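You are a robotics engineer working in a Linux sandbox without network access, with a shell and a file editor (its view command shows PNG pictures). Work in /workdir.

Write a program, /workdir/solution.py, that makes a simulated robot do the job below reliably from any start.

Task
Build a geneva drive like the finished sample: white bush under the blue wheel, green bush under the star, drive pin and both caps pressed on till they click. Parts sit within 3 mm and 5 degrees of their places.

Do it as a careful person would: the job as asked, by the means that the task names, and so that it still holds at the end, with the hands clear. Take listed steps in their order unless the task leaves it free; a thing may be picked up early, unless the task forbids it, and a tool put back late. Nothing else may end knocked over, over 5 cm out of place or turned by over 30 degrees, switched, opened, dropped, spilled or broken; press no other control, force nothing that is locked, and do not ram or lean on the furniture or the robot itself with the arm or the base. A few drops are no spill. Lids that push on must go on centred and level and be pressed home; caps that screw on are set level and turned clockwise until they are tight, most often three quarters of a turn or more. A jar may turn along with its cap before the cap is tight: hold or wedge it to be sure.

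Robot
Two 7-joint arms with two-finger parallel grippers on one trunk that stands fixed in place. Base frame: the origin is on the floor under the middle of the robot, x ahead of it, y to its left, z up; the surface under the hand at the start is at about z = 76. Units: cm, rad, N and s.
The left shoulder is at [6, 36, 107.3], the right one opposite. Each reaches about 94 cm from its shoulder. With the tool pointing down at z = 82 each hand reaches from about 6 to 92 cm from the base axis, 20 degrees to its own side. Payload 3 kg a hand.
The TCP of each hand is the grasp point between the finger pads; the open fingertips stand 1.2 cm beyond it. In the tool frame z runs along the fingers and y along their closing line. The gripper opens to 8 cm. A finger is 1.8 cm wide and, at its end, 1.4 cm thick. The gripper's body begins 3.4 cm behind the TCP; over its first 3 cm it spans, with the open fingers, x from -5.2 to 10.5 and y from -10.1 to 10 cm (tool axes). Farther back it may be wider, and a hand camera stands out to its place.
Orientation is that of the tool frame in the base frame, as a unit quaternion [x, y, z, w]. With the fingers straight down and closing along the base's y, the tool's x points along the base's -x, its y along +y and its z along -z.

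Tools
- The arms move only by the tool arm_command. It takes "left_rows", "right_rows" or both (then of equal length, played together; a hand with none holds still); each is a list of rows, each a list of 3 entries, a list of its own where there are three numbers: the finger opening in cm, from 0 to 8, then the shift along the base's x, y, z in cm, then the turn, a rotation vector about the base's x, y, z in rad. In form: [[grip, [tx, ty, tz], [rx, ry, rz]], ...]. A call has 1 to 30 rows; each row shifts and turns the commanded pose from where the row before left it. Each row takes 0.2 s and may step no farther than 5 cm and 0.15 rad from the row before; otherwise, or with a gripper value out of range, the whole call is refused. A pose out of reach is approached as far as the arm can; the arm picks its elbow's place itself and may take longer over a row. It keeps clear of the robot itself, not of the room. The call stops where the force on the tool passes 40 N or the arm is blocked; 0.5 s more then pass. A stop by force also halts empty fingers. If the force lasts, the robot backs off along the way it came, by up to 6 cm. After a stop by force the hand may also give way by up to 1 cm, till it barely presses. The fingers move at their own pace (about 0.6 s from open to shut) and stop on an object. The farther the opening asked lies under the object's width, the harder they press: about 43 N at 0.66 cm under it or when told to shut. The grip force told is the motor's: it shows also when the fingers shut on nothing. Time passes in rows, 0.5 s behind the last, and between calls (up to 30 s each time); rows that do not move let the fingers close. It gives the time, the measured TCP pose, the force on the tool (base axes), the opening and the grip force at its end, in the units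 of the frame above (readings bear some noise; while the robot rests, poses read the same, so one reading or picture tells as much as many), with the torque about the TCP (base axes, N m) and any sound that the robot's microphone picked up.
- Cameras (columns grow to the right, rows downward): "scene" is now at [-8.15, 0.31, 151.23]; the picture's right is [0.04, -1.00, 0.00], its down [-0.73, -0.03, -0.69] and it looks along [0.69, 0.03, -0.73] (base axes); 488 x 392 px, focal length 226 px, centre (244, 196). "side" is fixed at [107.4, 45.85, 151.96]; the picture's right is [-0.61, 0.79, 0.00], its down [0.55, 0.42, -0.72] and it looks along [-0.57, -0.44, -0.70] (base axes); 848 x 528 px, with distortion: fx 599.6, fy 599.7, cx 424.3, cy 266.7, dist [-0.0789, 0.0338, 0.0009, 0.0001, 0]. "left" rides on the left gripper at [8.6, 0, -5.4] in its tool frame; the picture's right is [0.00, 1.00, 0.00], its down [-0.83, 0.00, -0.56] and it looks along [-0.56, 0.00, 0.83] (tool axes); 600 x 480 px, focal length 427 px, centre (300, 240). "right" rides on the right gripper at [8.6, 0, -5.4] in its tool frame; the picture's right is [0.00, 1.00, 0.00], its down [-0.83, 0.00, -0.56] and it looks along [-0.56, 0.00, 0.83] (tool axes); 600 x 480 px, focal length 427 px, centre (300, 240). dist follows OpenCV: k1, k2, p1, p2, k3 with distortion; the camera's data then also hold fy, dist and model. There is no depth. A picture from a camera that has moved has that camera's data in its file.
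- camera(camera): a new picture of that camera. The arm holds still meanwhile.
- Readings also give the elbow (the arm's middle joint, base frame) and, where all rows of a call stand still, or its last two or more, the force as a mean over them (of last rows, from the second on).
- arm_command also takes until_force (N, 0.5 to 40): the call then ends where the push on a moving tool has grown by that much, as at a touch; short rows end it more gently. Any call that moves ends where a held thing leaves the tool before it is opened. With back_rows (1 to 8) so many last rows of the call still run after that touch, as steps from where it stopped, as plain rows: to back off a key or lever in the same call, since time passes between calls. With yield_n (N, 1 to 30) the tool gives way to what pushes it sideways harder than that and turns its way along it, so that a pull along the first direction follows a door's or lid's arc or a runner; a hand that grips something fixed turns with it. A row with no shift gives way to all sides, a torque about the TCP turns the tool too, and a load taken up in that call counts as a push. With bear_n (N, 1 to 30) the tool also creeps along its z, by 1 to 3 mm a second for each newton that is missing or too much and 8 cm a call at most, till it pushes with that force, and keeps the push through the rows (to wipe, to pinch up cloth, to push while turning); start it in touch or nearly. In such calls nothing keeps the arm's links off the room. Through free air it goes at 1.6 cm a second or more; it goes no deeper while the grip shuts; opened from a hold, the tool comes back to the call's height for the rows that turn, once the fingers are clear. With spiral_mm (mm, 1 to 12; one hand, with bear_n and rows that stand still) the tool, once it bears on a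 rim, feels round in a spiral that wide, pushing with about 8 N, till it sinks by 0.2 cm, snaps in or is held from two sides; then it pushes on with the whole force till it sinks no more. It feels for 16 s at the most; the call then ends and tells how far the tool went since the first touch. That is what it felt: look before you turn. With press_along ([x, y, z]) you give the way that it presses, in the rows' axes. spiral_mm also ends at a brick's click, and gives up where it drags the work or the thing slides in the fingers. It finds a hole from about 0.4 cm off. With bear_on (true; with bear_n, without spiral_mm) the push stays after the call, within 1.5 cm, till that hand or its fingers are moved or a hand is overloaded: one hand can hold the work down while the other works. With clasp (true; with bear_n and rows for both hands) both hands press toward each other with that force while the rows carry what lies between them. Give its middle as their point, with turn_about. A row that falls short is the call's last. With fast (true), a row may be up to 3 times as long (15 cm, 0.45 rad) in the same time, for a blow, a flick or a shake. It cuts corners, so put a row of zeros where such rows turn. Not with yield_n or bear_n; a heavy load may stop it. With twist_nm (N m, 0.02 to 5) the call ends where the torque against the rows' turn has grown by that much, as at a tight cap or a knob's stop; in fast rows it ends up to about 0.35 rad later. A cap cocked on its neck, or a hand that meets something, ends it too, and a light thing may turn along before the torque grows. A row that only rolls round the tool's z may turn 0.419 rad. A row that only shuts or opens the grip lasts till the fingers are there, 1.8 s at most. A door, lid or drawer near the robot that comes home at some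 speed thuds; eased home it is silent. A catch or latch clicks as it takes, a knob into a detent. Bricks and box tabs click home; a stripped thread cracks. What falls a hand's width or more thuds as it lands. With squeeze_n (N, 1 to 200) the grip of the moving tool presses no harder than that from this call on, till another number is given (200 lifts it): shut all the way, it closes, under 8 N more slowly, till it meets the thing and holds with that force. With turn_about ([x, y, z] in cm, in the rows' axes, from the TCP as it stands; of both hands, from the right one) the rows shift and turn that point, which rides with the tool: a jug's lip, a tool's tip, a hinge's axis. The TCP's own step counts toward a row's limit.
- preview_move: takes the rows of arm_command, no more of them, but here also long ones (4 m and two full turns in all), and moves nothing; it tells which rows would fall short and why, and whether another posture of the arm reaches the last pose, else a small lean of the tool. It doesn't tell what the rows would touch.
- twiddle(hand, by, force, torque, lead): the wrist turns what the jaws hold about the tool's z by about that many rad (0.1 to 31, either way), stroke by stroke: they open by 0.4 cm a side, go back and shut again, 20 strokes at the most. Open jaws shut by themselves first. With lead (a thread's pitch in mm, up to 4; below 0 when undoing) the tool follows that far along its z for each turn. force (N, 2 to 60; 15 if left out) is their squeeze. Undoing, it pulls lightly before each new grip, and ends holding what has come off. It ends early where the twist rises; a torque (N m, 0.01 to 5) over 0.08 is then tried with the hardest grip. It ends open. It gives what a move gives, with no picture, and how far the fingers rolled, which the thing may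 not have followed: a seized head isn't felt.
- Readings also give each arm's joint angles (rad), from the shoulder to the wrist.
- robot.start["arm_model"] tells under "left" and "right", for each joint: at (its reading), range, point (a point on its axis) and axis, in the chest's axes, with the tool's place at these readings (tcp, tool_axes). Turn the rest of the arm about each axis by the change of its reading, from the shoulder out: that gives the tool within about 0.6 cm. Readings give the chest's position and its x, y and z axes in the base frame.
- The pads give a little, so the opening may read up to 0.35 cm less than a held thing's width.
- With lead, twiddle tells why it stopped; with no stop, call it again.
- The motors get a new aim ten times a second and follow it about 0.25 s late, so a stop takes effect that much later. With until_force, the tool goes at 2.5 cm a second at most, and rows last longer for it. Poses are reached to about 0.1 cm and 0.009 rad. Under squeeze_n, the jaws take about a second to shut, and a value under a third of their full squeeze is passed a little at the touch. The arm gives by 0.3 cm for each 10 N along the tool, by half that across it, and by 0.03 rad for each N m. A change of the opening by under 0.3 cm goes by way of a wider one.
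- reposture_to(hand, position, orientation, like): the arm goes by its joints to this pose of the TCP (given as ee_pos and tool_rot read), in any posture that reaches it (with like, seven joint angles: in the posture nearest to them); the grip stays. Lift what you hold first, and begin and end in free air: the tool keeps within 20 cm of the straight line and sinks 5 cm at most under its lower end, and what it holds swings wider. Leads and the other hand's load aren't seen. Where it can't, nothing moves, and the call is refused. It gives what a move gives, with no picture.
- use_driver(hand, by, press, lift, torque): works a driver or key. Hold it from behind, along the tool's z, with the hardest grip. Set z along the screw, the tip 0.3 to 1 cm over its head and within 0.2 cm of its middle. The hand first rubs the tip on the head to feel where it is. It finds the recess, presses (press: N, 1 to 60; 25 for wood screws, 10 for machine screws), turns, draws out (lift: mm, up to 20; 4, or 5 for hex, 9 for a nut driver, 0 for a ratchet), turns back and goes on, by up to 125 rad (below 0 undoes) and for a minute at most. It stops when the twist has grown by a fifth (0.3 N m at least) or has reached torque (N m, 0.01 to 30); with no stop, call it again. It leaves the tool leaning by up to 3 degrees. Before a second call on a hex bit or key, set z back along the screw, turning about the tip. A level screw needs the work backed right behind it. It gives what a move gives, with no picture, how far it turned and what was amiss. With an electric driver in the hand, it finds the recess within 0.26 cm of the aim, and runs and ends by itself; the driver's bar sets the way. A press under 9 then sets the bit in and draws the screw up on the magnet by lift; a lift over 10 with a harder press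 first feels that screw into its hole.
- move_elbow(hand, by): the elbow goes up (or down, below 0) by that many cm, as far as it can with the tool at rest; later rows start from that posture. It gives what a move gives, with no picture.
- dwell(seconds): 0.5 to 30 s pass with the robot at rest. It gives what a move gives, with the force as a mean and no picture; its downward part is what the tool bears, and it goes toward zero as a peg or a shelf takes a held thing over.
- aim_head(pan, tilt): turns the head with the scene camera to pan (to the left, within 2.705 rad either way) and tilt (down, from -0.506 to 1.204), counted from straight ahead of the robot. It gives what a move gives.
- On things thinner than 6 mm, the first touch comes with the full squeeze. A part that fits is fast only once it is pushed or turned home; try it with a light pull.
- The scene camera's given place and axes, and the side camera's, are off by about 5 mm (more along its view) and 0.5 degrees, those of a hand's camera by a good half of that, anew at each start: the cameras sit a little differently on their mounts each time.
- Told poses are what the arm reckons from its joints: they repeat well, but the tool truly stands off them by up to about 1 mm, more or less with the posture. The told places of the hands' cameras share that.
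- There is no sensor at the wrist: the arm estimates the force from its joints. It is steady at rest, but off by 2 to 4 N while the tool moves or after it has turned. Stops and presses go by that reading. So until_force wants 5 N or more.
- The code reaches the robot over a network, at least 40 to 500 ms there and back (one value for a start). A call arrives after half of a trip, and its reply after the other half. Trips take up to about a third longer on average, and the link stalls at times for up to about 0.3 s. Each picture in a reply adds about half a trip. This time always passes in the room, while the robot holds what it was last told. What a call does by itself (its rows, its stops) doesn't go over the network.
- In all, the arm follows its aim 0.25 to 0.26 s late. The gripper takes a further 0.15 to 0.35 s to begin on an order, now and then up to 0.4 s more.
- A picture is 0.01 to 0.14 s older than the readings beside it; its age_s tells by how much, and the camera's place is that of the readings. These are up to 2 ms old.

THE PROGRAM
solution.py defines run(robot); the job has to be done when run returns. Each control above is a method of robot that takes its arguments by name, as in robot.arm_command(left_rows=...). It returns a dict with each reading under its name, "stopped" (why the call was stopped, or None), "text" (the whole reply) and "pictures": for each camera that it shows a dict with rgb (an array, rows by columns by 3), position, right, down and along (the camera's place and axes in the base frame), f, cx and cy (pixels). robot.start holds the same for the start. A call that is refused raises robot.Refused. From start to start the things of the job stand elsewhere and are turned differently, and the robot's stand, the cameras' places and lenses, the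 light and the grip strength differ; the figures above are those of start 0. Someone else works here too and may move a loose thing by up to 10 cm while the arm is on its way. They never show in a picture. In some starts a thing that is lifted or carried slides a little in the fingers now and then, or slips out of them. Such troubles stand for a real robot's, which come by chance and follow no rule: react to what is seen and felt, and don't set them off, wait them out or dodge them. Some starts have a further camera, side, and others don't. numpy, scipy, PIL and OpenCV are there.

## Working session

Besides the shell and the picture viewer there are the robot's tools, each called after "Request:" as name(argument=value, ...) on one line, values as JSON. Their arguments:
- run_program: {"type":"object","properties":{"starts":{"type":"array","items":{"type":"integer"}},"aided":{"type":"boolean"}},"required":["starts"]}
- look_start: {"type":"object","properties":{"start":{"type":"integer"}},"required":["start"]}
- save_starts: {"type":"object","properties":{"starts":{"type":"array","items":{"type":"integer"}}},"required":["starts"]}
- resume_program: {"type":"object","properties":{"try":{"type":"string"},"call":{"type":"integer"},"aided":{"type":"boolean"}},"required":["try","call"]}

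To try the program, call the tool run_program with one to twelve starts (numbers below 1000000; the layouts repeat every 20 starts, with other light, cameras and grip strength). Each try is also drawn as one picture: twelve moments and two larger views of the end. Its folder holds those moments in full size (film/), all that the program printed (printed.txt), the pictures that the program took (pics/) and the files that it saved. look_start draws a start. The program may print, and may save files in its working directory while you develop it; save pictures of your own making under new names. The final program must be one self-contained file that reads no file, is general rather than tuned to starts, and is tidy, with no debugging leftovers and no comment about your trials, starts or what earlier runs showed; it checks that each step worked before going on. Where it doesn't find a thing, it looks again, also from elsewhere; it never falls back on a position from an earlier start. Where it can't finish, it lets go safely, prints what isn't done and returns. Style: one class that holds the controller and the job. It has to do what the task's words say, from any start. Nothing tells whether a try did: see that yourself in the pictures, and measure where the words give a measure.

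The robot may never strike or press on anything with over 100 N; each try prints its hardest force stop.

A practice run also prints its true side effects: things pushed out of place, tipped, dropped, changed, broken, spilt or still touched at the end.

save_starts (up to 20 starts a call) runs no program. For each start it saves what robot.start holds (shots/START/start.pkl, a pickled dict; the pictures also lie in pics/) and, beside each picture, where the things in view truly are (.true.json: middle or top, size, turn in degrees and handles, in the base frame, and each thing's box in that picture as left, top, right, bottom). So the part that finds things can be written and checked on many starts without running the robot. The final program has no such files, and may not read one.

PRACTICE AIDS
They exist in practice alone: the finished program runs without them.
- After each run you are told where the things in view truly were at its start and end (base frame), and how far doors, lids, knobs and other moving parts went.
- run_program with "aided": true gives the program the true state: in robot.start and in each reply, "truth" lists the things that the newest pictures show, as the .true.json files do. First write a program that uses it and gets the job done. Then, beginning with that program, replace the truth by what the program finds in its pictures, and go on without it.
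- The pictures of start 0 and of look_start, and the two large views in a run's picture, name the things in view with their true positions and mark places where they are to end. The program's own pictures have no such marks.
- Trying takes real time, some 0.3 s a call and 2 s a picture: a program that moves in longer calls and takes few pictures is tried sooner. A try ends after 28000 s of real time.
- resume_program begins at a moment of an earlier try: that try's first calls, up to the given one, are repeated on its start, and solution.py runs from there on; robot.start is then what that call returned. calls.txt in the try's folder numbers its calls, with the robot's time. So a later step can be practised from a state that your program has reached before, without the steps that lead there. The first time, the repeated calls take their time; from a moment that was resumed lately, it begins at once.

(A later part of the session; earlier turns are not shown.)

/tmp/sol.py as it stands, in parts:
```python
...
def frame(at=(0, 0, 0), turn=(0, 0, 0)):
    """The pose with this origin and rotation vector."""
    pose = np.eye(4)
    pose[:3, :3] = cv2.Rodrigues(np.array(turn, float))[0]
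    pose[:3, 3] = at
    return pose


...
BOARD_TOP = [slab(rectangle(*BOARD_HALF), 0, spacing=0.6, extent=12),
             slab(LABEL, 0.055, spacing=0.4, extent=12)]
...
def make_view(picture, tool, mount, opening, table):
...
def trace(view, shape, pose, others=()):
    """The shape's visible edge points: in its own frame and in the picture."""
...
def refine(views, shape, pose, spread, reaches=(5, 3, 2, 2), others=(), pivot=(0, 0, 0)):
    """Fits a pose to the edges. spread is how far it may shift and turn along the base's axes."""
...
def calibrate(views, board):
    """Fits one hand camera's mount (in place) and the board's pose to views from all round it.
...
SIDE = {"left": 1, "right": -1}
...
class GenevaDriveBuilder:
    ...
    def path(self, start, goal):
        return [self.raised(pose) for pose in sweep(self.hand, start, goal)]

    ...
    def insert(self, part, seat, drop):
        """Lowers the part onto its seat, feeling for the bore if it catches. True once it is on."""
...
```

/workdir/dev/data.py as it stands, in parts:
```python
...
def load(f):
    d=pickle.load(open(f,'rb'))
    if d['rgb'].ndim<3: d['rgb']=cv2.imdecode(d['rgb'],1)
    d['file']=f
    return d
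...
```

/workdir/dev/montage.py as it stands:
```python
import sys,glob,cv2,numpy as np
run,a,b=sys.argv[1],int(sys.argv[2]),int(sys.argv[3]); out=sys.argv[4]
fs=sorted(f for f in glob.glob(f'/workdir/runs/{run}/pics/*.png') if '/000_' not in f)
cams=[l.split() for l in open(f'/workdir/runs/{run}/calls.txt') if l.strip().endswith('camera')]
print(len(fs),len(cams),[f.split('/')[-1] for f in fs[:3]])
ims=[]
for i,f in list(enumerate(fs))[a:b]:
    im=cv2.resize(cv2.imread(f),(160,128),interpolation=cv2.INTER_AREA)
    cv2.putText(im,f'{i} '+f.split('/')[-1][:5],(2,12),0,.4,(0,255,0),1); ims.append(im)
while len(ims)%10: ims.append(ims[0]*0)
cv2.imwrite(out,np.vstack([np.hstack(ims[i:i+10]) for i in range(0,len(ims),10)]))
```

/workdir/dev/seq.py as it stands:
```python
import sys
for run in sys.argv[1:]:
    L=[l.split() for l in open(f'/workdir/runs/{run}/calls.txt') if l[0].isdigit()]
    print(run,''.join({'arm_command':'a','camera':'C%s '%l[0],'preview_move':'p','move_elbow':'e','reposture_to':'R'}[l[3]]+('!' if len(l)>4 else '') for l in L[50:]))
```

Request:
run_program(starts=[500,501,502,503,504,505,506,507,508,509])

```text
start 500: the program ran to its end; ended at 589 s after 315 calls; force stops 0; side effects: none; picture: runs/042_start500/film.png
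truly, at the start (base frame, cm): short bush middle [55.0, 12.2, 76.5], turned 91.0 degrees; long bush middle [55.0, 17.6, 77.0], turned -112.0 degrees; drive wheel middle [56.4, -10.9, 77.5], turned -16.0 degrees; star wheel middle [74.5, -9.7, 77.0], turned -72.0 degrees; drive pin middle [63.2, 34.9, 78.2], turned 129.0 degrees; shaft cap middle [48.3, 7.6, 76.7], turned -61.0 degrees; shaft cap middle [66.8, 33.1, 76.7], turned -2.0 degrees; finished geneva sample middle [70.5, 52.0, 79.8], turned -90.0 degrees
truly, at the end (base frame, cm): short bush middle [70.9, 16.5, 78.6], turned 96.0 degrees; long bush middle [70.9, 9.5, 79.1], turned -105.0 degrees; drive wheel middle [70.9, 16.5, 80.5], turned 89.0 degrees; star wheel middle [70.9, 9.5, 81.0], turned -30.0 degrees; drive pin middle [70.9, 19.9, 81.4], turned 89.0 degrees; shaft cap middle [70.9, 16.5, 82.9], turned -63.0 degrees; shaft cap middle [70.8, 9.5, 82.9], turned -6.0 degrees; finished geneva sample middle [70.5, 52.0, 79.8], turned -90.0 degrees
truly, parts that move: brake lever turns from 0 (shut) to -35 (open) degrees: 0 at the start, 0 to 0 on the way, 0 at the end

start 501: the program ran to its end; ended at 367 s after 210 calls; force stops 0; side effects: none; picture: runs/042_start501/film.png
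truly, at the start (base frame, cm): short bush middle [48.3, 30.8, 76.5], turned -175.0 degrees; long bush middle [45.9, 10.7, 77.0], turned 31.0 degrees; drive wheel middle [45.1, -16.3, 77.5], turned 174.0 degrees; star wheel middle [70.2, -20.9, 77.0], turned 87.0 degrees; drive pin middle [49.3, 25.5, 78.2], turned -64.0 degrees; shaft cap middle [54.0, 21.7, 76.7], turned 1.0 degrees; shaft cap middle [45.7, 2.4, 76.7], turned -114.0 degrees; finished geneva sample middle [60.5, 42.0, 79.8], turned -90.0 degrees; geneva drive board middle [60.0, 2.0, 79.5], turned -90.0 degrees; brake lever middle [81.0, 33.6, 90.0], turned to 0.0 degrees (shut 0.0, open -35.0); pin rest middle [66.0, 22.0, 76.7], turned -90.0 degrees; model carrier middle [82.1, 5.2, 80.5], turned -91.0 degrees
truly, at the end (base frame, cm): short bush middle [60.9, 6.5, 78.6], turned 86.0 degrees; long bush middle [60.9, -0.5, 79.1], turned 41.0 degrees; drive wheel middle [60.9, 6.4, 80.5], turned 92.0 degrees; star wheel middle [60.9, -0.5, 81.0], turned 150.0 degrees; drive pin middle [60.8, 9.9, 81.4], turned -84.0 degrees; shaft cap middle [60.8, -0.5, 82.9], turned -19.0 degrees; shaft cap middle [60.9, 6.5, 82.9], turned -114.0 degrees; finished geneva sample middle [60.5, 42.0, 79.8], turned -90.0 degrees; brake lever middle [81.0, 33.6, 90.0], turned to 0.0 degrees (shut 0.0, open -35.0); pin rest middle [66.0, 22.0, 76.7], turned -90.0 degrees
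truly, parts that move: brake lever turns from 0 (shut) to -35 (open) degrees: 0 at the start, 0 to 0 on the way, 0 at the end

start 502: the program ran to its end; ended at 518 s after 301 calls; force stops 0; side effects: none; picture: runs/042_start502/film.png
truly, at the start (base frame, cm): short bush middle [52.0, 1.9, 76.5], turned 149.0 degrees; long bush middle [45.9, 0.8, 77.0], turned 76.0 degrees; drive wheel middle [53.4, -20.0, 77.5], turned 34.0 degrees; star wheel middle [67.6, -16.4, 77.0], turned 92.0 degrees; drive pin middle [57.0, 22.8, 78.2], turned -93.0 degrees; shaft cap middle [52.0, 7.4, 76.7], turned -15.0 degrees; shaft cap middle [68.8, 16.6, 76.7], turned -11.0 degrees; finished geneva sample middle [65.5, 42.0, 79.8], turned -90.0 degrees; brake lever middle [86.0, 33.6, 90.0], turned to 0.0 degrees (shut 0.0, open -35.0); pin rest middle [71.0, 22.0, 76.7], turned -90.0 degrees; geneva drive board middle [65.0, 2.0, 79.5], turned -90.0 degrees; hand wheel middle [99.8, 44.5, 96.7], turned to -0.0 degrees (shut 0.0, open 360.0)
truly, at the end (base frame, cm): short bush middle [65.8, 6.5, 78.6], turned 148.0 degrees; long bush middle [65.8, -0.5, 79.1], turned 79.0 degrees; drive wheel middle [65.8, 6.5, 80.5], turned 90.0 degrees; star wheel middle [65.8, -0.5, 81.0], turned 90.0 degrees; drive pin middle [65.8, 9.9, 81.4], turned -113.0 degrees; shaft cap middle [65.8, 6.5, 82.9], turned -25.0 degrees; shaft cap middle [65.8, -0.5, 82.9], turned 19.0 degrees; finished geneva sample middle [65.5, 42.0, 79.8], turned -90.0 degrees
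truly, parts that move: brake lever turns from 0 (shut) to -35 (open) degrees: 0 at the start, 0 to 0 on the way, 0 at the end; hand wheel turns from 0 (shut) to 360 (open) degrees: -0 at the start, -0 to -0 on the way, -0 at the end

start 503: the program ran to its end; ended at 355 s after 219 calls; force stops 0; side effects: none; picture: runs/042_start503/film.png
truly, at the start (base frame, cm): short bush middle [57.0, 21.7, 76.5], turned 163.0 degrees; long bush middle [44.4, 0.5, 77.0], turned -128.0 degrees; drive wheel middle [44.3, -19.5, 77.5], turned 99.0 degrees; star wheel middle [64.3, -29.0, 77.0], turned 171.0 degrees; drive pin middle [42.8, 15.3, 78.2], turned 170.0 degrees; shaft cap middle [67.9, 11.1, 76.7], turned 76.0 degrees; shaft cap middle [42.4, 7.0, 76.7], turned 171.0 degrees; geneva drive board middle [60.0, -3.0, 79.5], turned -90.0 degrees; finished geneva sample middle [60.5, 37.0, 79.8], turned -90.0 degrees; pin rest middle [66.0, 17.0, 76.7], turned -90.0 degrees; model carrier middle [82.1, 0.2, 80.5], turned -91.0 degrees
truly, at the end (base frame, cm): short bush middle [60.9, 1.5, 78.6], turned 148.0 degrees; long bush middle [60.8, -5.5, 79.1], turned -138.0 degrees; drive wheel middle [60.8, 1.5, 80.5], turned 88.0 degrees; star wheel middle [60.9, -5.5, 81.0], turned -150.0 degrees; drive pin middle [60.9, 5.0, 81.4], turned 150.0 degrees; shaft cap middle [60.8, 1.5, 82.9], turned 156.0 degrees; shaft cap middle [60.8, -5.5, 82.9], turned 150.0 degrees; finished geneva sample middle [60.5, 37.0, 79.8], turned -90.0 degrees; brake lever middle [81.0, 28.6, 90.0], turned to 0.0 degrees (shut 0.0, open -35.0)
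truly, parts that move: hand wheel turns from 0 (shut) to 360 (open) degrees: -0 at the start, -0 to -0 on the way, -0 at the end; brake lever turns from 0 (shut) to -35 (open) degrees: 0 at the start, 0 to 0 on the way, 0 at the end

start 504: the program ran to its end; ended at 425 s after 226 calls; force stops 0; side effects: none; picture: runs/042_start504/film.png
truly, at the start (base frame, cm): short bush middle [60.8, 31.6, 76.5], turned -104.0 degrees; long bush middle [48.3, 20.9, 77.0], turned -169.0 degrees; drive wheel middle [46.7, -7.8, 77.5], turned -170.0 degrees; star wheel middle [62.6, -9.7, 77.0], turned -147.0 degrees; drive pin middle [48.8, 32.3, 78.2], turned 13.0 degrees; shaft cap middle [42.9, 6.6, 76.7], turned 121.0 degrees; shaft cap middle [47.0, 26.4, 76.7], turned -143.0 degrees; finished geneva sample middle [60.5, 52.0, 79.8], turned -90.0 degrees; geneva drive board middle [60.0, 12.0, 79.5], turned -90.0 degrees; brake lever middle [81.0, 43.6, 90.0], turned to 0.0 degrees (shut 0.0, open -35.0); pin rest middle [66.0, 32.0, 76.7], turned -90.0 degrees; model carrier middle [82.1, 15.2, 80.5], turned -91.0 degrees
truly, at the end (base frame, cm): short bush middle [60.9, 16.5, 78.6], turned -113.0 degrees; long bush middle [60.8, 9.5, 79.1], turned -139.0 degrees; drive wheel middle [60.8, 16.5, 80.5], turned 89.0 degrees; star wheel middle [60.8, 9.5, 81.0], turned -150.0 degrees; drive pin middle [60.9, 20.0, 81.4], turned -17.0 degrees; shaft cap middle [60.8, 16.5, 82.9], turned 113.0 degrees; shaft cap middle [60.8, 9.5, 82.9], turned -153.0 degrees; finished geneva sample middle [60.5, 52.0, 79.8], turned -90.0 degrees; pin rest middle [66.0, 32.0, 76.7], turned -90.0 degrees; brake lever middle [81.0, 43.6, 90.0],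 turned to 0.0 degrees (shut 0.0, open -35.0)
truly, parts that move: brake lever turns from 0 (shut) to -35 (open) degrees: 0 at the start, 0 to 0 on the way, 0 at the end

start 505: the program ran to its end; ended at 350 s after 219 calls; force stops 0; side effects: none; picture: runs/042_start505/film.png
truly, at the start (base frame, cm): short bush middle [60.2, 6.9, 76.5], turned 29.0 degrees; long bush middle [68.7, 13.3, 77.0], turned -106.0 degrees; drive wheel middle [53.9, -19.1, 77.5], turned -176.0 degrees; star wheel middle [73.9, -29.1, 77.0], turned 123.0 degrees; drive pin middle [52.2, 6.7, 78.2], turned -93.0 degrees; shaft cap middle [57.0, 19.3, 76.7], turned 60.0 degrees; shaft cap middle [56.1, 0.3, 76.7], turned 113.0 degrees; finished geneva sample middle [70.5, 32.0, 79.8], turned -90.0 degrees; geneva drive board middle [70.0, -8.0, 79.5], turned -90.0 degrees; pin rest middle [76.0, 12.0, 76.7], turned -90.0 degrees
truly, at the end (base frame, cm): short bush middle [71.0, -3.6, 78.6], turned 18.0 degrees; long bush middle [70.9, -10.6, 79.1], turned -87.0 degrees; drive wheel middle [70.9, -3.6, 80.5], turned 88.0 degrees; star wheel middle [70.9, -10.6, 81.0], turned 150.0 degrees; drive pin middle [71.0, -0.1, 81.4], turned -93.0 degrees; shaft cap middle [70.9, -10.6, 82.9], turned 29.0 degrees; shaft cap middle [70.9, -3.6, 82.9], turned 113.0 degrees; finished geneva sample middle [70.5, 32.0, 79.8], turned -90.0 degrees

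start 506: the program ran to its end; ended at 393 s after 214 calls; force stops 0; side effects: none; picture: runs/042_start506/film.png
truly, at the start (base frame, cm): short bush middle [50.5, 18.4, 76.5], turned 29.0 degrees; long bush middle [51.9, 8.9, 77.0], turned 28.0 degrees; drive wheel middle [52.7, 0.1, 77.5], turned 94.0 degrees; star wheel middle [77.4, -24.8, 77.0], turned 2.0 degrees; drive pin middle [59.9, 22.9, 78.2], turned -89.0 degrees; shaft cap middle [54.7, 13.5, 76.7], turned 101.0 degrees; shaft cap middle [70.7, 11.8, 76.7], turned -80.0 degrees; geneva drive board middle [70.0, -3.0, 79.5], turned -90.0 degrees; finished geneva sample middle [70.5, 37.0, 79.8], turned -90.0 degrees; pin rest middle [76.0, 17.0, 76.7], turned -90.0 degrees; model carrier middle [92.1, 0.2, 80.5], turned -91.0 degrees
truly, at the end (base frame, cm): short bush middle [70.9, 1.6, 78.6], turned 9.0 degrees; long bush middle [70.9, -5.4, 79.1], turned 38.0 degrees; drive wheel middle [70.9, 1.6, 80.5], turned 91.0 degrees; star wheel middle [71.0, -5.4, 81.0], turned 30.0 degrees; drive pin middle [70.8, 5.1, 81.4], turned -118.0 degrees; shaft cap middle [70.9, -5.4, 82.9], turned 72.0 degrees; shaft cap middle [70.9, 1.6, 82.9], turned -90.0 degrees; finished geneva sample middle [70.5, 37.0, 79.8], turned -90.0 degrees
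truly, parts that move: brake lever turns from 0 (shut) to -35 (open) degrees: 0 at the start, 0 to 0 on the way, 0 at the end

start 507: the program ran to its end; ended at 404 s after 231 calls; force stops 0; side effects: none; picture: runs/042_start507/film.png
truly, at the start (base frame, cm): short bush middle [45.0, -0.9, 76.5], turned -177.0 degrees; long bush middle [57.8, 14.8, 77.0], turned -24.0 degrees; drive wheel middle [49.5, -28.9, 77.5], turned 138.0 degrees; star wheel middle [70.9, -29.7, 77.0], turned -87.0 degrees; drive pin middle [52.9, 5.7, 78.2], turned -17.0 degrees; shaft cap middle [66.2, 11.7, 76.7], turned -77.0 degrees; shaft cap middle [50.8, -7.8, 76.7], turned 94.0 degrees; pin rest middle [71.0, 12.0, 76.7], turned -90.0 degrees; finished geneva sample middle [65.5, 32.0, 79.8], turned -90.0 degrees; geneva drive board middle [65.0, -8.0, 79.5], turned -90.0 degrees
truly, at the end (base frame, cm): short bush middle [65.9, -3.5, 78.6], turned 173.0 degrees; long bush middle [65.8, -10.5, 79.1], turned -16.0 degrees; drive wheel middle [65.8, -3.5, 80.5], turned 89.0 degrees; star wheel middle [65.9, -10.5, 81.0], turned -90.0 degrees; drive pin middle [65.9, 0.0, 81.4], turned -17.0 degrees; shaft cap middle [65.8, -10.5, 82.9], turned -90.0 degrees; shaft cap middle [65.9, -3.5, 82.9], turned 104.0 degrees; finished geneva sample middle [65.5, 32.0, 79.8], turned -90.0 degrees

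start 508: the program ran to its end; ended at 403 s after 206 calls; force stops 0; side effects: none; picture: runs/042_start508/film.png
truly, at the start (base frame, cm): short bush middle [46.4, 33.2, 76.5], turned 74.0 degrees; long bush middle [56.2, 37.2, 77.0], turned 29.0 degrees; drive wheel middle [38.3, -10.0, 77.5], turned 145.0 degrees; star wheel middle [56.9, -10.1, 77.0], turned -112.0 degrees; drive pin middle [59.6, 26.9, 78.2], turned 120.0 degrees; shaft cap middle [41.1, 1.3, 76.7], turned 136.0 degrees; shaft cap middle [48.4, 27.2, 76.7], turned -127.0 degrees; finished geneva sample middle [55.5, 52.0, 79.8], turned -90.0 degrees; pin rest middle [61.0, 32.0, 76.7], turned -90.0 degrees; geneva drive board middle [55.0, 12.0, 79.5], turned -90.0 degrees; model carrier middle [77.1, 15.2, 80.5], turned -91.0 degrees
truly, at the end (base frame, cm): short bush middle [55.8, 16.5, 78.6], turned 64.0 degrees; long bush middle [55.8, 9.5, 79.1], turned -90.0 degrees; drive wheel middle [55.8, 16.5, 80.5], turned 90.0 degrees; star wheel middle [55.8, 9.5, 81.0], turned -90.0 degrees; drive pin middle [55.8, 19.9, 81.4], turned 110.0 degrees; shaft cap middle [55.8, 9.5, 82.9], turned 129.0 degrees; shaft cap middle [55.8, 16.5, 82.9], turned -147.0 degrees; finished geneva sample middle [55.5, 52.0, 79.8], turned -90.0 degrees; pin rest middle [61.0, 32.0, 76.7], turned -90.0 degrees; brake lever middle [76.0, 43.6, 90.0], turned to 0.0 degrees (shut 0.0, open -35.0); geneva drive board middle [55.0, 12.0, 79.5], turned -90.0 degrees
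truly, parts that move: brake lever turns from 0 (shut) to -35 (open) degrees: 0 at the start, 0 to 0 on the way, 0 at the end

start 509: the program ran to its end; ended at 384 s after 215 calls; force stops 0; side effects: none; picture: runs/042_start509/film.png
truly, at the start (base frame, cm): short bush middle [63.8, 6.2, 76.5], turned 6.0 degrees; long bush middle [64.6, 16.2, 77.0], turned -179.0 degrees; drive wheel middle [56.0, -28.6, 77.5], turned 92.0 degrees; star wheel middle [70.3, -30.3, 77.0], turned -73.0 degrees; drive pin middle [80.9, -3.1, 78.2], turned 162.0 degrees; shaft cap middle [56.7, -12.0, 76.7], turned -114.0 degrees; shaft cap middle [56.1, 12.9, 76.7], turned 50.0 degrees; pin rest middle [76.0, 12.0, 76.7], turned -90.0 degrees; finished geneva sample middle [70.5, 32.0, 79.8], turned -90.0 degrees; geneva drive board middle [70.0, -8.0, 79.5], turned -90.0 degrees; brake lever middle [91.0, 23.6, 90.0], turned to 0.0 degrees (shut 0.0, open -35.0)
truly, at the end (base frame, cm): short bush middle [71.1, -3.6, 78.6], turned -14.0 degrees; long bush middle [71.0, -10.6, 79.1], turned -159.0 degrees; drive wheel middle [71.1, -3.6, 80.5], turned 91.0 degrees; star wheel middle [71.0, -10.6, 81.0], turned -31.0 degrees; drive pin middle [71.0, -0.1, 81.4], turned 101.0 degrees; shaft cap middle [71.1, -3.6, 82.9], turned -105.0 degrees; shaft cap middle [71.0, -10.6, 82.9], turned 29.0 degrees; finished geneva sample middle [70.5, 32.0, 79.8], turned -90.0 degrees
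truly, parts that move: brake lever turns from 0 (shut) to -35 (open) degrees: 0 at the start, 0 to 0 on the way, 0 at the end
```

```bash
cd /workdir/dev && export OMP_NUM_THREADS=1 && python seq.py 042_start500 042_start502 042_start509; grep -h -v -E "^[0-9]+ [0-9.]+ s [a-z_]+$" /workdir/runs/042_start50[0-9]/calls.txt | sort | uniq -c | cut -c1-160 | head -20; cp final_v3.py /tmp/sol.py; cat > t28.py <<'E'
import sys,glob,json; sys.path.insert(0,'/tmp')
from sol import *
np.set_printoptions(precision=2,suppress=True)
_a=0.5972
told=np.eye(4); told[:3,:3]=np.array([[0,1,0],[-np.cos(_a),0,-np.sin(_a)],[-np.sin(_a),0,np.cos(_a)]]).T; told[:3,3]=[8.62,0,-5.41]
M={h:told.copy() for h in SIDE}
def V(f):
    d=json.load(open(f[:-3]+'json')); d['rgb']=cv2.imread(f)[...,::-1]; h=f.split('_')[-1][:-4]
    cam=frame(d['position'],Rotation.from_matrix(np.transpose([d[n] for n in('right','down','along')])).as_rotvec())
    v=make_view(d,cam@inv(told),M[h],8,76.); v.h=h; return v
vs=[V(f) for f in sorted(glob.glob(f'/workdir/runs/{sys.argv[1]}/pics/*.png')) if '/000_' not in f]
b=frame((float(sys.argv[2]),float(sys.argv[3]),78))
B={'right':calibrate(vs[1:7],b)[0],'left':calibrate(vs[8:14],b)[0]}
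for i,v in list(enumerate(vs))[15:]:
    v.opening=2.5
    if trace(v,BOARD_TOP,B[v.h]).share>.22:
        q=refine([v],BOARD_TOP,B[v.h],[.5,.5,1e-3,1e-5,1e-5,.01],(10,6,3,2)); print(i,v.h[0],(q-B[v.h])[:2,3],end=' | ')
E
python t28.py 042_start509 70 -8; python montage.py 042_start500 15 75 m1.png; python montage.py 042_start502 15 75 m2.png
```

```text
042_start500 aC52 ppaC56 aC58 aaaC62 paC65 aaaaaC71 ppaC75 ppaC79 aC81 aaaC85 paC88 aaaaaC94 ppaC98 aC100 aaaC104 paaapaC111 paC114 paC117 paC120 paaC124 paC127 paC130 paC133 ppaC137 aC139 aaaC143 paaaaepaC152 paC155 paC158 paC161 ppaC165 aC167 aaaC171 paC174 aaaaaC180 pappaC186 aC188 aaaC192 paaapaC199 paC202 paC205 paC208 paaC212 paC215 paC218 paC221 ppaaC226 aC228 aaaC232 paC235 aaaaaC241 pappaC247 aC249 aaaC253 paC256 aaaaaaC263 ppaC267 aC269 aaaC273 paC276 aaaaaC282 ppaC286 aC288 aaaC292 paC295 aaaaaC301 paC304 paC307 paC310 paC313 pa
042_start502 aaC53 pappaC59 aC61 aaaC65 paC68 aaaaaC74 pappaaC81 aC83 aaaC87 paaapapaC96 paC99 paC102 paC105 paC108 paC111 paC114 paC117 pappaaC124 aC126 aaaC130 paC133 aaaaaC139 ppaC143 aC145 ppaC149 aC151 aaaC155 paC158 aaaaaC164 pappaC170 aC172 aaaC176 paaapaC183 paC186 paC189 paC192 epaC196 paC199 paC202 paC205 eppaC210 aC212 aaaC216 paC219 aaaaaC225 pappaC231 aC233 aaaC237 paC240 aaaaaaaC248 ppaC252 aC254 aaaC258 paC261 aaaaaC267 ppaC271 aC273 aaaC277 paC280 aaaaaC286 paC289 paC292 paC295 paC298 epa
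042_start509 aC52 pappaC58 aC60 aaaC64 paC67 aaaaaC73 ppaC77 aC79 aaaC83 paC86 aaaaaC92 ppaC96 aC98 aaaC102 paC105 aaaaaC111 ppaC115 aC117 aaaC121 paC124 aaaaaC130 ppaC134 aC136 aaaC140 paC143 aaaaaaaC151 ppaC155 aC157 aaaC161 paC164 aaaaaC170 paC173 paC176 paC179 paC182 ppaC186 aC188 aaaC192 paC195 aaaaaC201 paC204 paC207 paC210 paC213 pa
18 r [-0.02 -0.02] | 19 r [0.04 0.05] | 23 r [0.03 0.04] | 24 r [0.04 0.04] | 28 r [0.08 0.08] | 29 r [0.06 0.12] | 33 r [0.07 0.1 ] | 34 r [0.06 0.12] | 38 r [0.06 0.08] | 39 r [0.06 0.06] | 40 r [0.09 0.06] | 43 r [0.05 0.12] | 44 r [ 0.23 -0.02] | 45 r [0.27 0.01] | 46 r [ 0.25 -0.05] | 47 r [ 0.25 -0.06] | 48 r [ 0.18 -0.02] | 52 r [ 0.01 -0.07] | 53 r [ 0.05 -0.07] | 54 r [0.29 0.01] | 55 r [ 0.26 -0.04] | 56 r [ 0.26 -0.04] | 57 r [ 0.2  -0.02] | 84 84 ['006_right.png', '009_right.png', '013_right.png']
78 78 ['006_right.png', '009_right.png', '013_right.png']
```

View /workdir/dev/m1.png

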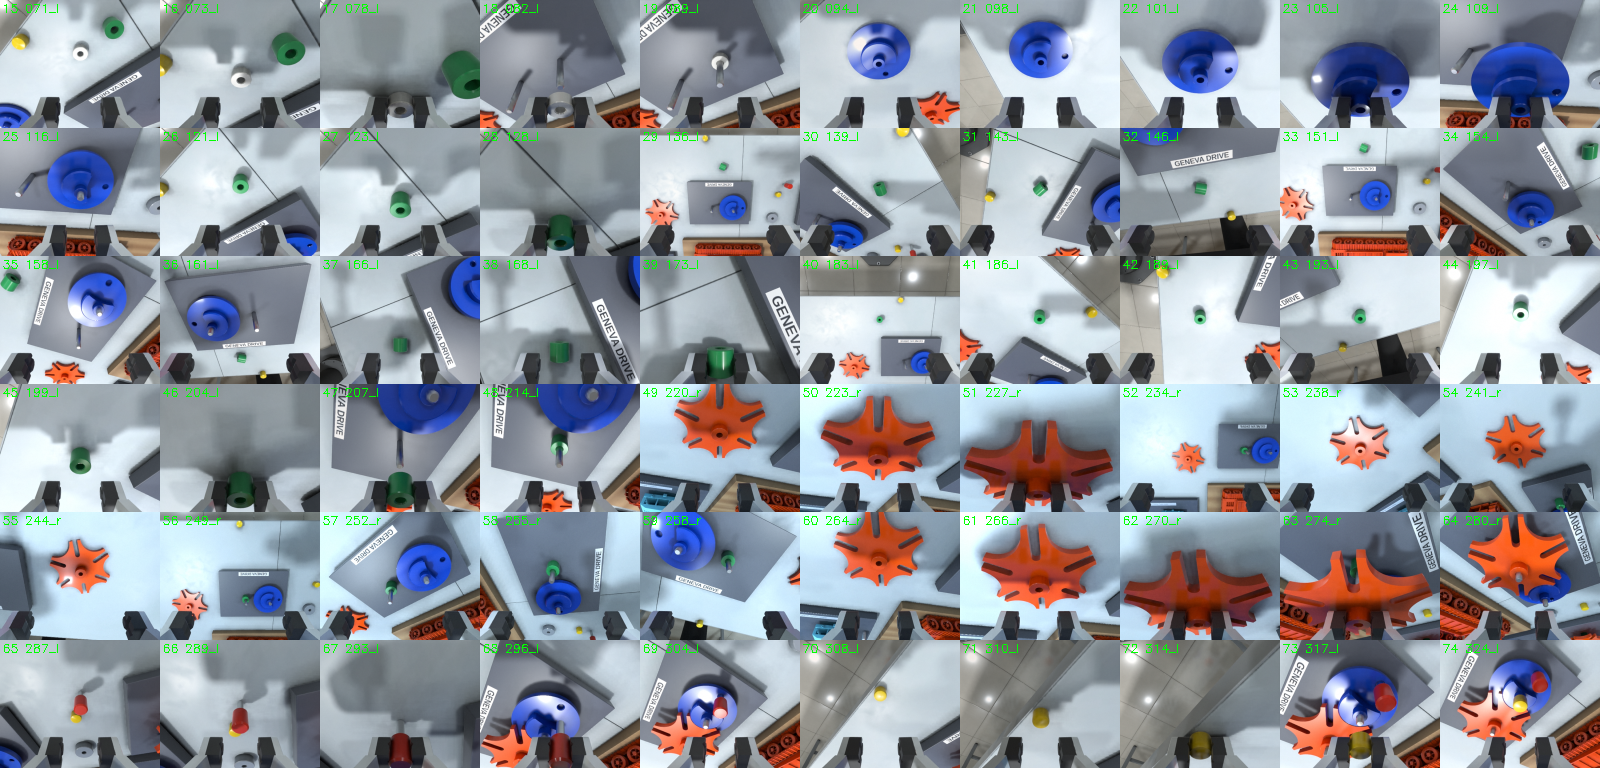

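View /workdir/dev/m2.png

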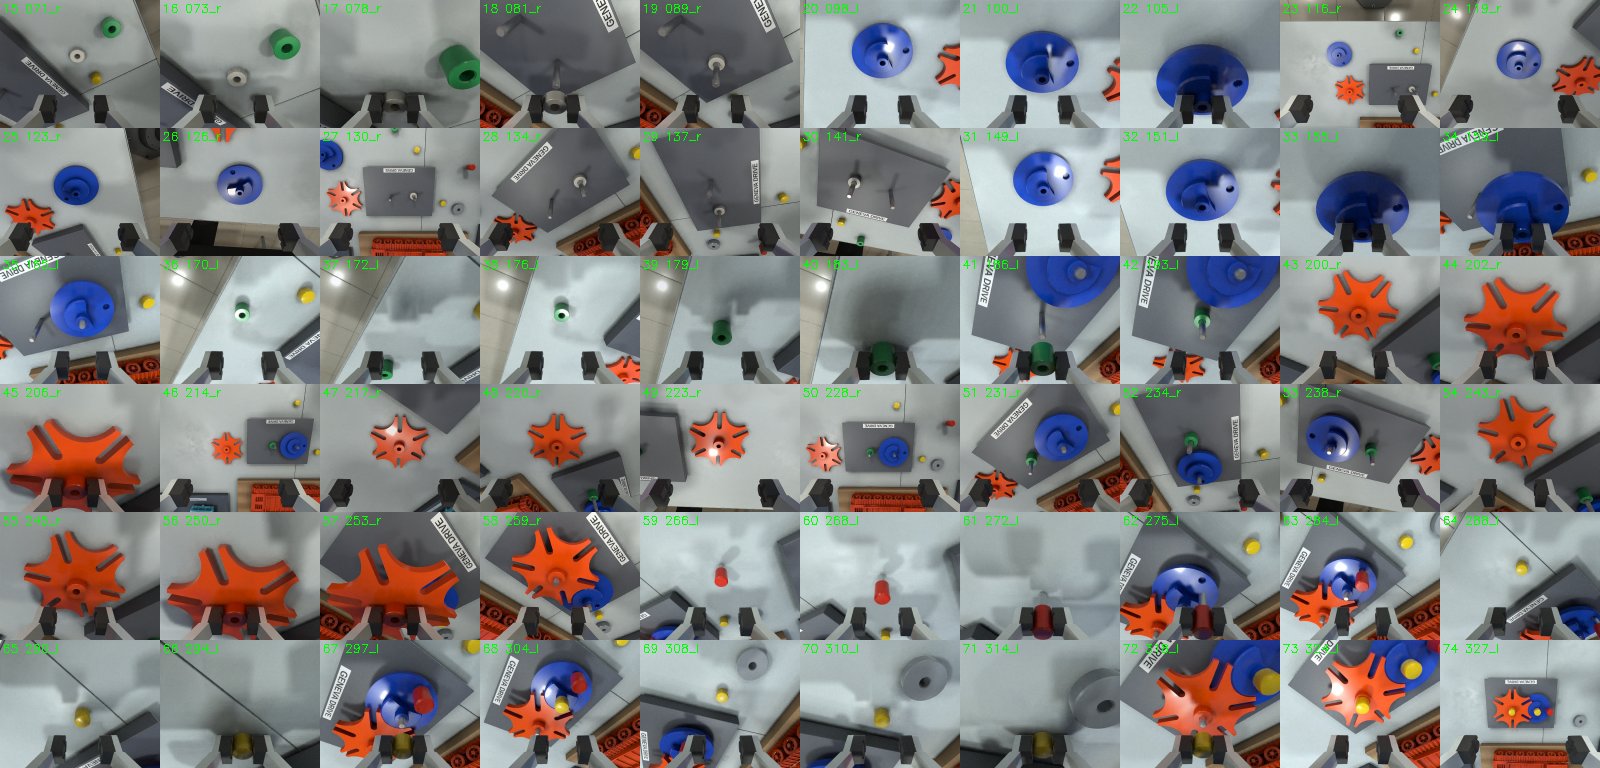

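Request:
run_program(starts=[510,511,512,513,514,515,516,517,518,519])

```text
start 510: the program ran to its end; ended at 430 s after 254 calls; force stops 0; side effects: none; picture: runs/043_start510/film.png
truly, at the start (base frame, cm): short bush middle [50.8, 22.0, 76.5], turned 164.0 degrees; long bush middle [49.2, 0.4, 77.0], turned -131.0 degrees; drive wheel middle [50.7, -12.2, 77.5], turned -70.0 degrees; star wheel middle [70.0, -13.4, 77.0], turned 112.0 degrees; drive pin middle [60.4, 23.0, 78.2], turned -16.0 degrees; shaft cap middle [65.4, 24.6, 76.7], turned 18.0 degrees; shaft cap middle [64.7, 30.8, 76.7], turned -3.0 degrees; finished geneva sample middle [65.5, 47.0, 79.8], turned -90.0 degrees; brake lever middle [86.0, 38.6, 90.0], turned to 0.0 degrees (shut 0.0, open -35.0); geneva drive board middle [65.0, 7.0, 79.5], turned -90.0 degrees; pin rest middle [71.0, 27.0, 76.7], turned -90.0 degrees
truly, at the end (base frame, cm): short bush middle [65.8, 11.5, 78.6], turned 163.0 degrees; long bush middle [65.8, 4.5, 79.1], turned -122.0 degrees; drive wheel middle [65.8, 11.5, 80.5], turned 91.0 degrees; star wheel middle [65.8, 4.5, 81.0], turned 150.0 degrees; drive pin middle [65.7, 14.9, 81.4], turned -45.0 degrees; shaft cap middle [65.8, 11.5, 82.9], turned -2.0 degrees; shaft cap middle [65.8, 4.5, 82.9], turned -93.0 degrees; finished geneva sample middle [65.5, 47.0, 79.8], turned -90.0 degrees; pin rest middle [71.0, 27.0, 76.7], turned -90.0 degrees
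truly, parts that move: brake lever turns from 0 (shut) to -35 (open) degrees: 0 at the start, 0 to 0 on the way, 0 at the end; hand wheel turns from 0 (shut) to 360 (open) degrees: -0 at the start, -0 to -0 on the way, -0 at the end

start 511: the program ran to its end; ended at 413 s after 222 calls; force stops 0; side effects: none; picture: runs/043_start511/film.png
truly, at the start (base frame, cm): short bush middle [64.2, 8.9, 76.5], turned 137.0 degrees; long bush middle [51.3, 2.7, 77.0], turned 150.0 degrees; drive wheel middle [48.5, -19.7, 77.5], turned -104.0 degrees; star wheel middle [64.2, -28.2, 77.0], turned -164.0 degrees; drive pin middle [49.5, -10.2, 78.2], turned 150.0 degrees; shaft cap middle [53.6, -10.0, 76.7], turned -176.0 degrees; shaft cap middle [49.4, 8.5, 76.7], turned 93.0 degrees; geneva drive board middle [65.0, -8.0, 79.5], turned -90.0 degrees; pin rest middle [71.0, 12.0, 76.7], turned -90.0 degrees; finished geneva sample middle [65.5, 32.0, 79.8], turned -90.0 degrees; brake lever middle [86.0, 23.6, 90.0], turned to 0.0 degrees (shut 0.0, open -35.0)
truly, at the end (base frame, cm): short bush middle [66.0, -3.6, 78.6], turned 125.0 degrees; long bush middle [65.9, -10.6, 79.1], turned 150.0 degrees; drive wheel middle [66.0, -3.6, 80.5], turned 89.0 degrees; star wheel middle [65.9, -10.6, 81.0], turned -150.0 degrees; drive pin middle [66.0, -0.1, 81.4], turned 161.0 degrees; shaft cap middle [66.0, -3.6, 82.9], turned -156.0 degrees; shaft cap middle [65.9, -10.6, 82.9], turned 72.0 degrees; finished geneva sample middle [65.5, 32.0, 79.8], turned -90.0 degrees
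truly, parts that move: brake lever turns from 0 (shut) to -35 (open) degrees: 0 at the start, 0 to 0 on the way, 0 at the end

start 512: the program ran to its end; ended at 399 s after 213 calls; force stops 0; side effects: none; picture: runs/043_start512/film.png
truly, at the start (base frame, cm): short bush middle [51.0, 10.3, 76.5], turned -34.0 degrees; long bush middle [36.5, 14.7, 77.0], turned 51.0 degrees; drive wheel middle [44.0, -30.8, 77.5], turned -25.0 degrees; star wheel middle [60.4, -29.0, 77.0], turned -96.0 degrees; drive pin middle [38.4, 8.1, 78.2], turned 19.0 degrees; shaft cap middle [41.7, -3.6, 76.7], turned -66.0 degrees; shaft cap middle [45.4, 13.2, 76.7], turned -109.0 degrees; geneva drive board middle [55.0, -8.0, 79.5], turned -90.0 degrees; brake lever middle [76.0, 23.6, 90.0], turned to 0.0 degrees (shut 0.0, open -35.0); pin rest middle [61.0, 12.0, 76.7], turned -90.0 degrees; finished geneva sample middle [55.5, 32.0, 79.8], turned -90.0 degrees; model carrier middle [77.1, -4.8, 80.5], turned -91.0 degrees
truly, at the end (base frame, cm): short bush middle [55.8, -3.6, 78.6], turned -43.0 degrees; long bush middle [55.8, -10.5, 79.1], turned 41.0 degrees; drive wheel middle [55.8, -3.6, 80.5], turned 90.0 degrees; star wheel middle [55.8, -10.5, 81.0], turned -90.0 degrees; drive pin middle [55.9, -0.1, 81.4], turned -2.0 degrees; shaft cap middle [55.8, -3.5, 82.9], turned -84.0 degrees; shaft cap middle [55.8, -10.5, 82.9], turned -119.0 degrees; finished geneva sample middle [55.5, 32.0, 79.8], turned -90.0 degrees; brake lever middle [76.0, 23.6, 90.0], turned to 0.0 degrees (shut 0.0, open -35.0)
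truly, parts that move: brake lever turns from 0 (shut) to -35 (open) degrees: 0 at the start, 0 to 0 on the way, 0 at the end

start 513: the program ran to its end; ended at 453 s after 272 calls; force stops 0; side effects: none; picture: runs/043_start513/film.png
truly, at the start (base frame, cm): short bush middle [62.4, -17.7, 76.5], turned -55.0 degrees; long bush middle [67.4, 18.4, 77.0], turned 157.0 degrees; drive wheel middle [59.7, -26.0, 77.5], turned -171.0 degrees; star wheel middle [74.9, -24.9, 77.0], turned 154.0 degrees; drive pin middle [59.7, 12.6, 78.2], turned 27.0 degrees; shaft cap middle [53.5, 9.7, 76.7], turned -173.0 degrees; shaft cap middle [58.7, -1.5, 76.7], turned 83.0 degrees; geneva drive board middle [70.0, -3.0, 79.5], turned -90.0 degrees; pin rest middle [76.0, 17.0, 76.7], turned -90.0 degrees; finished geneva sample middle [70.5, 37.0, 79.8], turned -90.0 degrees
truly, at the end (base frame, cm): short bush middle [70.9, 1.5, 78.6], turned -47.0 degrees; long bush middle [70.9, -5.5, 79.1], turned 121.0 degrees; drive wheel middle [70.9, 1.5, 80.5], turned 88.0 degrees; star wheel middle [70.9, -5.5, 81.0], turned 150.0 degrees; drive pin middle [71.0, 4.9, 81.4], turned 17.0 degrees; shaft cap middle [70.9, -5.5, 82.9], turned 167.0 degrees; shaft cap middle [70.9, 1.5, 82.9], turned 62.0 degrees; finished geneva sample middle [70.5, 37.0, 79.8], turned -90.0 degrees
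truly, parts that move: brake lever turns from 0 (shut) to -35 (open) degrees: 0 at the start, 0 to 0 on the way, 0 at the end

start 514: the program ran to its end; ended at 332 s after 211 calls; force stops 0; side effects: none; picture: runs/043_start514/film.png
truly, at the start (base frame, cm): short bush middle [44.4, 14.5, 76.5], turned 11.0 degrees; long bush middle [60.1, 23.5, 77.0], turned -57.0 degrees; drive wheel middle [40.6, 0.7, 77.5], turned -13.0 degrees; star wheel middle [66.1, -18.5, 77.0], turned -95.0 degrees; drive pin middle [51.8, 23.5, 78.2], turned 142.0 degrees; shaft cap middle [52.5, 16.2, 76.7], turned -5.0 degrees; shaft cap middle [46.9, 21.6, 76.7], turned 53.0 degrees; finished geneva sample middle [60.5, 42.0, 79.8], turned -90.0 degrees; brake lever middle [81.0, 33.6, 90.0], turned to 0.0 degrees (shut 0.0, open -35.0); geneva drive board middle [60.0, 2.0, 79.5], turned -90.0 degrees; pin rest middle [66.0, 22.0, 76.7], turned -90.0 degrees
truly, at the end (base frame, cm): short bush middle [60.8, 6.5, 78.6], turned -9.0 degrees; long bush middle [60.8, -0.5, 79.1], turned -87.0 degrees; drive wheel middle [60.8, 6.5, 80.5], turned 90.0 degrees; star wheel middle [60.8, -0.5, 81.0], turned -90.0 degrees; drive pin middle [60.8, 9.9, 81.4], turned 133.0 degrees; shaft cap middle [60.8, 6.5, 82.9], turned -5.0 degrees; shaft cap middle [60.8, -0.5, 82.9], turned 32.0 degrees; finished geneva sample middle [60.5, 42.0, 79.8], turned -90.0 degrees; pin rest middle [66.0, 22.0, 76.7], turned -90.0 degrees; brake lever middle [81.0, 33.6, 90.0], turned to 0.0 degrees (shut 0.0, open -35.0)
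truly, parts that move: brake lever turns from 0 (shut) to -35 (open) degrees: 0 at the start, 0 to 0 on the way, 0 at the end

start 515: the program ran to its end; ended at 338 s after 211 calls; force stops 0; side effects: none; picture: runs/043_start515/film.png
truly, at the start (base frame, cm): short bush middle [48.4, -0.7, 76.5], turned 170.0 degrees; long bush middle [49.1, 25.3, 77.0], turned -77.0 degrees; drive wheel middle [50.8, -22.4, 77.5], turned 6.0 degrees; star wheel middle [67.0, -25.3, 77.0], turned -70.0 degrees; drive pin middle [53.5, -9.6, 78.2], turned 124.0 degrees; shaft cap middle [53.8, 15.6, 76.7], turned -34.0 degrees; shaft cap middle [64.5, 14.5, 76.7], turned 34.0 degrees; pin rest middle [71.0, 17.0, 76.7], turned -90.0 degrees; geneva drive board middle [65.0, -3.0, 79.5], turned -90.0 degrees; brake lever middle [86.0, 28.6, 90.0], turned to 0.0 degrees (shut 0.0, open -35.0); finished geneva sample middle [65.5, 37.0, 79.8], turned -90.0 degrees
truly, at the end (base frame, cm): short bush middle [65.9, 1.4, 78.6], turned -179.0 degrees; long bush middle [65.8, -5.6, 79.1], turned -76.0 degrees; drive wheel middle [65.9, 1.4, 80.5], turned 91.0 degrees; star wheel middle [65.8, -5.6, 81.0], turned -31.0 degrees; drive pin middle [65.8, 4.9, 81.4], turned 134.0 degrees; shaft cap middle [65.8, -5.5, 82.9], turned -55.0 degrees; shaft cap middle [65.9, 1.5, 82.9], turned 13.0 degrees; finished geneva sample middle [65.5, 37.0, 79.8], turned -90.0 degrees
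truly, parts that move: brake lever turns from 0 (shut) to -35 (open) degrees: 0 at the start, 0 to 0 on the way, 0 at the end

start 516: the program ran to its end; ended at 349 s after 215 calls; force stops 0; side effects: none; picture: runs/043_start516/film.png
truly, at the start (base frame, cm): short bush middle [49.9, 3.3, 76.5], turned 168.0 degrees; long bush middle [49.7, -10.1, 77.0], turned 32.0 degrees; drive wheel middle [53.9, -24.7, 77.5], turned -69.0 degrees; star wheel middle [69.1, -25.5, 77.0], turned 105.0 degrees; drive pin middle [48.0, -4.5, 78.2], turned -84.0 degrees; shaft cap middle [72.6, 10.9, 76.7], turned -110.0 degrees; shaft cap middle [58.8, 14.7, 76.7], turned -127.0 degrees; pin rest middle [71.0, 17.0, 76.7], turned -90.0 degrees; finished geneva sample middle [65.5, 37.0, 79.8], turned -90.0 degrees; geneva drive board middle [65.0, -3.0, 79.5], turned -90.0 degrees; model carrier middle [87.1, 0.2, 80.5], turned -91.0 degrees
truly, at the end (base frame, cm): short bush middle [65.8, 1.4, 78.6], turned 179.0 degrees; long bush middle [65.9, -5.6, 79.1], turned 32.0 degrees; drive wheel middle [65.8, 1.4, 80.5], turned 88.0 degrees; star wheel middle [65.8, -5.5, 81.0], turned 150.0 degrees; drive pin middle [65.9, 4.9, 81.4], turned -84.0 degrees; shaft cap middle [65.8, 1.5, 82.9], turned -30.0 degrees; shaft cap middle [65.9, -5.5, 82.9], turned -147.0 degrees; finished geneva sample middle [65.5, 37.0, 79.8], turned -90.0 degrees

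start 517: the program ran to its end; ended at 332 s after 209 calls; force stops 0; side effects: none; picture: runs/043_start517/film.png
truly, at the start (base frame, cm): short bush middle [61.2, -6.3, 76.5], turned -35.0 degrees; long bush middle [57.1, 4.3, 77.0], turned -147.0 degrees; drive wheel middle [55.9, -19.5, 77.5], turned -123.0 degrees; star wheel middle [71.2, -20.9, 77.0], turned 178.0 degrees; drive pin middle [83.0, 16.4, 78.2], turned -72.0 degrees; shaft cap middle [60.9, -2.0, 76.7], turned -95.0 degrees; shaft cap middle [61.9, 22.1, 76.7], turned -152.0 degrees; geneva drive board middle [75.0, 2.0, 79.5], turned -90.0 degrees; pin rest middle [81.0, 22.0, 76.7], turned -90.0 degrees; finished geneva sample middle [75.5, 42.0, 79.8], turned -90.0 degrees
truly, at the end (base frame, cm): short bush middle [75.8, 6.4, 78.6], turned -26.0 degrees; long bush middle [75.8, -0.5, 79.1], turned -137.0 degrees; drive wheel middle [75.8, 6.4, 80.5], turned 89.0 degrees; star wheel middle [75.8, -0.6, 81.0], turned -150.0 degrees; drive pin middle [75.8, 9.9, 81.4], turned -131.0 degrees; shaft cap middle [75.8, 6.4, 82.9], turned -105.0 degrees; shaft cap middle [75.8, -0.6, 82.9], turned -162.0 degrees; finished geneva sample middle [75.5, 42.0, 79.8], turned -90.0 degrees

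start 518: the program ran to its end; ended at 400 s after 205 calls; force stops 0; side effects: none; picture: runs/043_start518/film.png
truly, at the start (base frame, cm): short bush middle [64.2, 30.5, 76.5], turned 115.0 degrees; long bush middle [52.0, -1.2, 77.0], turned 61.0 degrees; drive wheel middle [45.7, -12.0, 77.5], turned 141.0 degrees; star wheel middle [64.6, -13.8, 77.0], turned -177.0 degrees; drive pin middle [49.3, 16.6, 78.2], turned -95.0 degrees; shaft cap middle [60.7, 25.6, 76.7], turned -21.0 degrees; shaft cap middle [47.9, 22.9, 76.7], turned -65.0 degrees; geneva drive board middle [65.0, 7.0, 79.5], turned -90.0 degrees; model carrier middle [87.1, 10.2, 80.5], turned -91.0 degrees; pin rest middle [71.0, 27.0, 76.7], turned -90.0 degrees; finished geneva sample middle [65.5, 47.0, 79.8], turned -90.0 degrees
truly, at the end (base frame, cm): short bush middle [65.8, 11.5, 78.6], turned 135.0 degrees; long bush middle [65.8, 4.5, 79.1], turned 52.0 degrees; drive wheel middle [65.8, 11.5, 80.5], turned 89.0 degrees; star wheel middle [65.8, 4.5, 81.0], turned -150.0 degrees; drive pin middle [65.9, 14.9, 81.4], turned -105.0 degrees; shaft cap middle [65.8, 4.5, 82.9], turned -41.0 degrees; shaft cap middle [65.8, 11.5, 82.9], turned -86.0 degrees; finished geneva sample middle [65.5, 47.0, 79.8], turned -90.0 degrees; pin rest middle [71.0, 27.0, 76.7], turned -90.0 degrees

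start 519: the program ran to its end; ended at 414 s after 215 calls; force stops 0; side effects: none; picture: runs/043_start519/film.png
truly, at the start (base frame, cm): short bush middle [38.4, 14.3, 76.5], turned 36.0 degrees; long bush middle [36.3, 7.3, 77.0], turned -48.0 degrees; drive wheel middle [38.5, -3.9, 77.5], turned -67.0 degrees; star wheel middle [60.8, -15.7, 77.0], turned -83.0 degrees; drive pin middle [45.6, 32.4, 78.2], turned -78.0 degrees; shaft cap middle [42.2, 19.5, 76.7], turned -166.0 degrees; shaft cap middle [48.8, 23.8, 76.7], turned 92.0 degrees; geneva drive board middle [55.0, 7.0, 79.5], turned -90.0 degrees; finished geneva sample middle [55.5, 47.0, 79.8], turned -90.0 degrees; pin rest middle [61.0, 27.0, 76.7], turned -90.0 degrees; model carrier middle [77.1, 10.2, 80.5], turned -91.0 degrees; brake lever middle [76.0, 38.6, 90.0], turned to 0.0 degrees (shut 0.0, open -35.0)
truly, at the end (base frame, cm): short bush middle [55.8, 11.5, 78.6], turned 25.0 degrees; long bush middle [55.8, 4.5, 79.1], turned -49.0 degrees; drive wheel middle [55.8, 11.5, 80.5], turned 90.0 degrees; star wheel middle [55.8, 4.5, 81.0], turned -90.0 degrees; drive pin middle [55.9, 15.0, 81.4], turned -117.0 degrees; shaft cap middle [55.8, 11.5, 82.9], turned -176.0 degrees; shaft cap middle [55.8, 4.5, 82.9], turned 72.0 degrees; finished geneva sample middle [55.5, 47.0, 79.8], turned -90.0 degrees; brake lever middle [76.0, 38.6, 90.0], turned to 0.0 degrees (shut 0.0, open -35.0); pin rest middle [61.0, 27.0, 76.7], turned -90.0 degrees
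truly, parts that move: brake lever turns from 0 (shut) to -35 (open) degrees: 0 at the start, 0 to 0 on the way, 0 at the end
```

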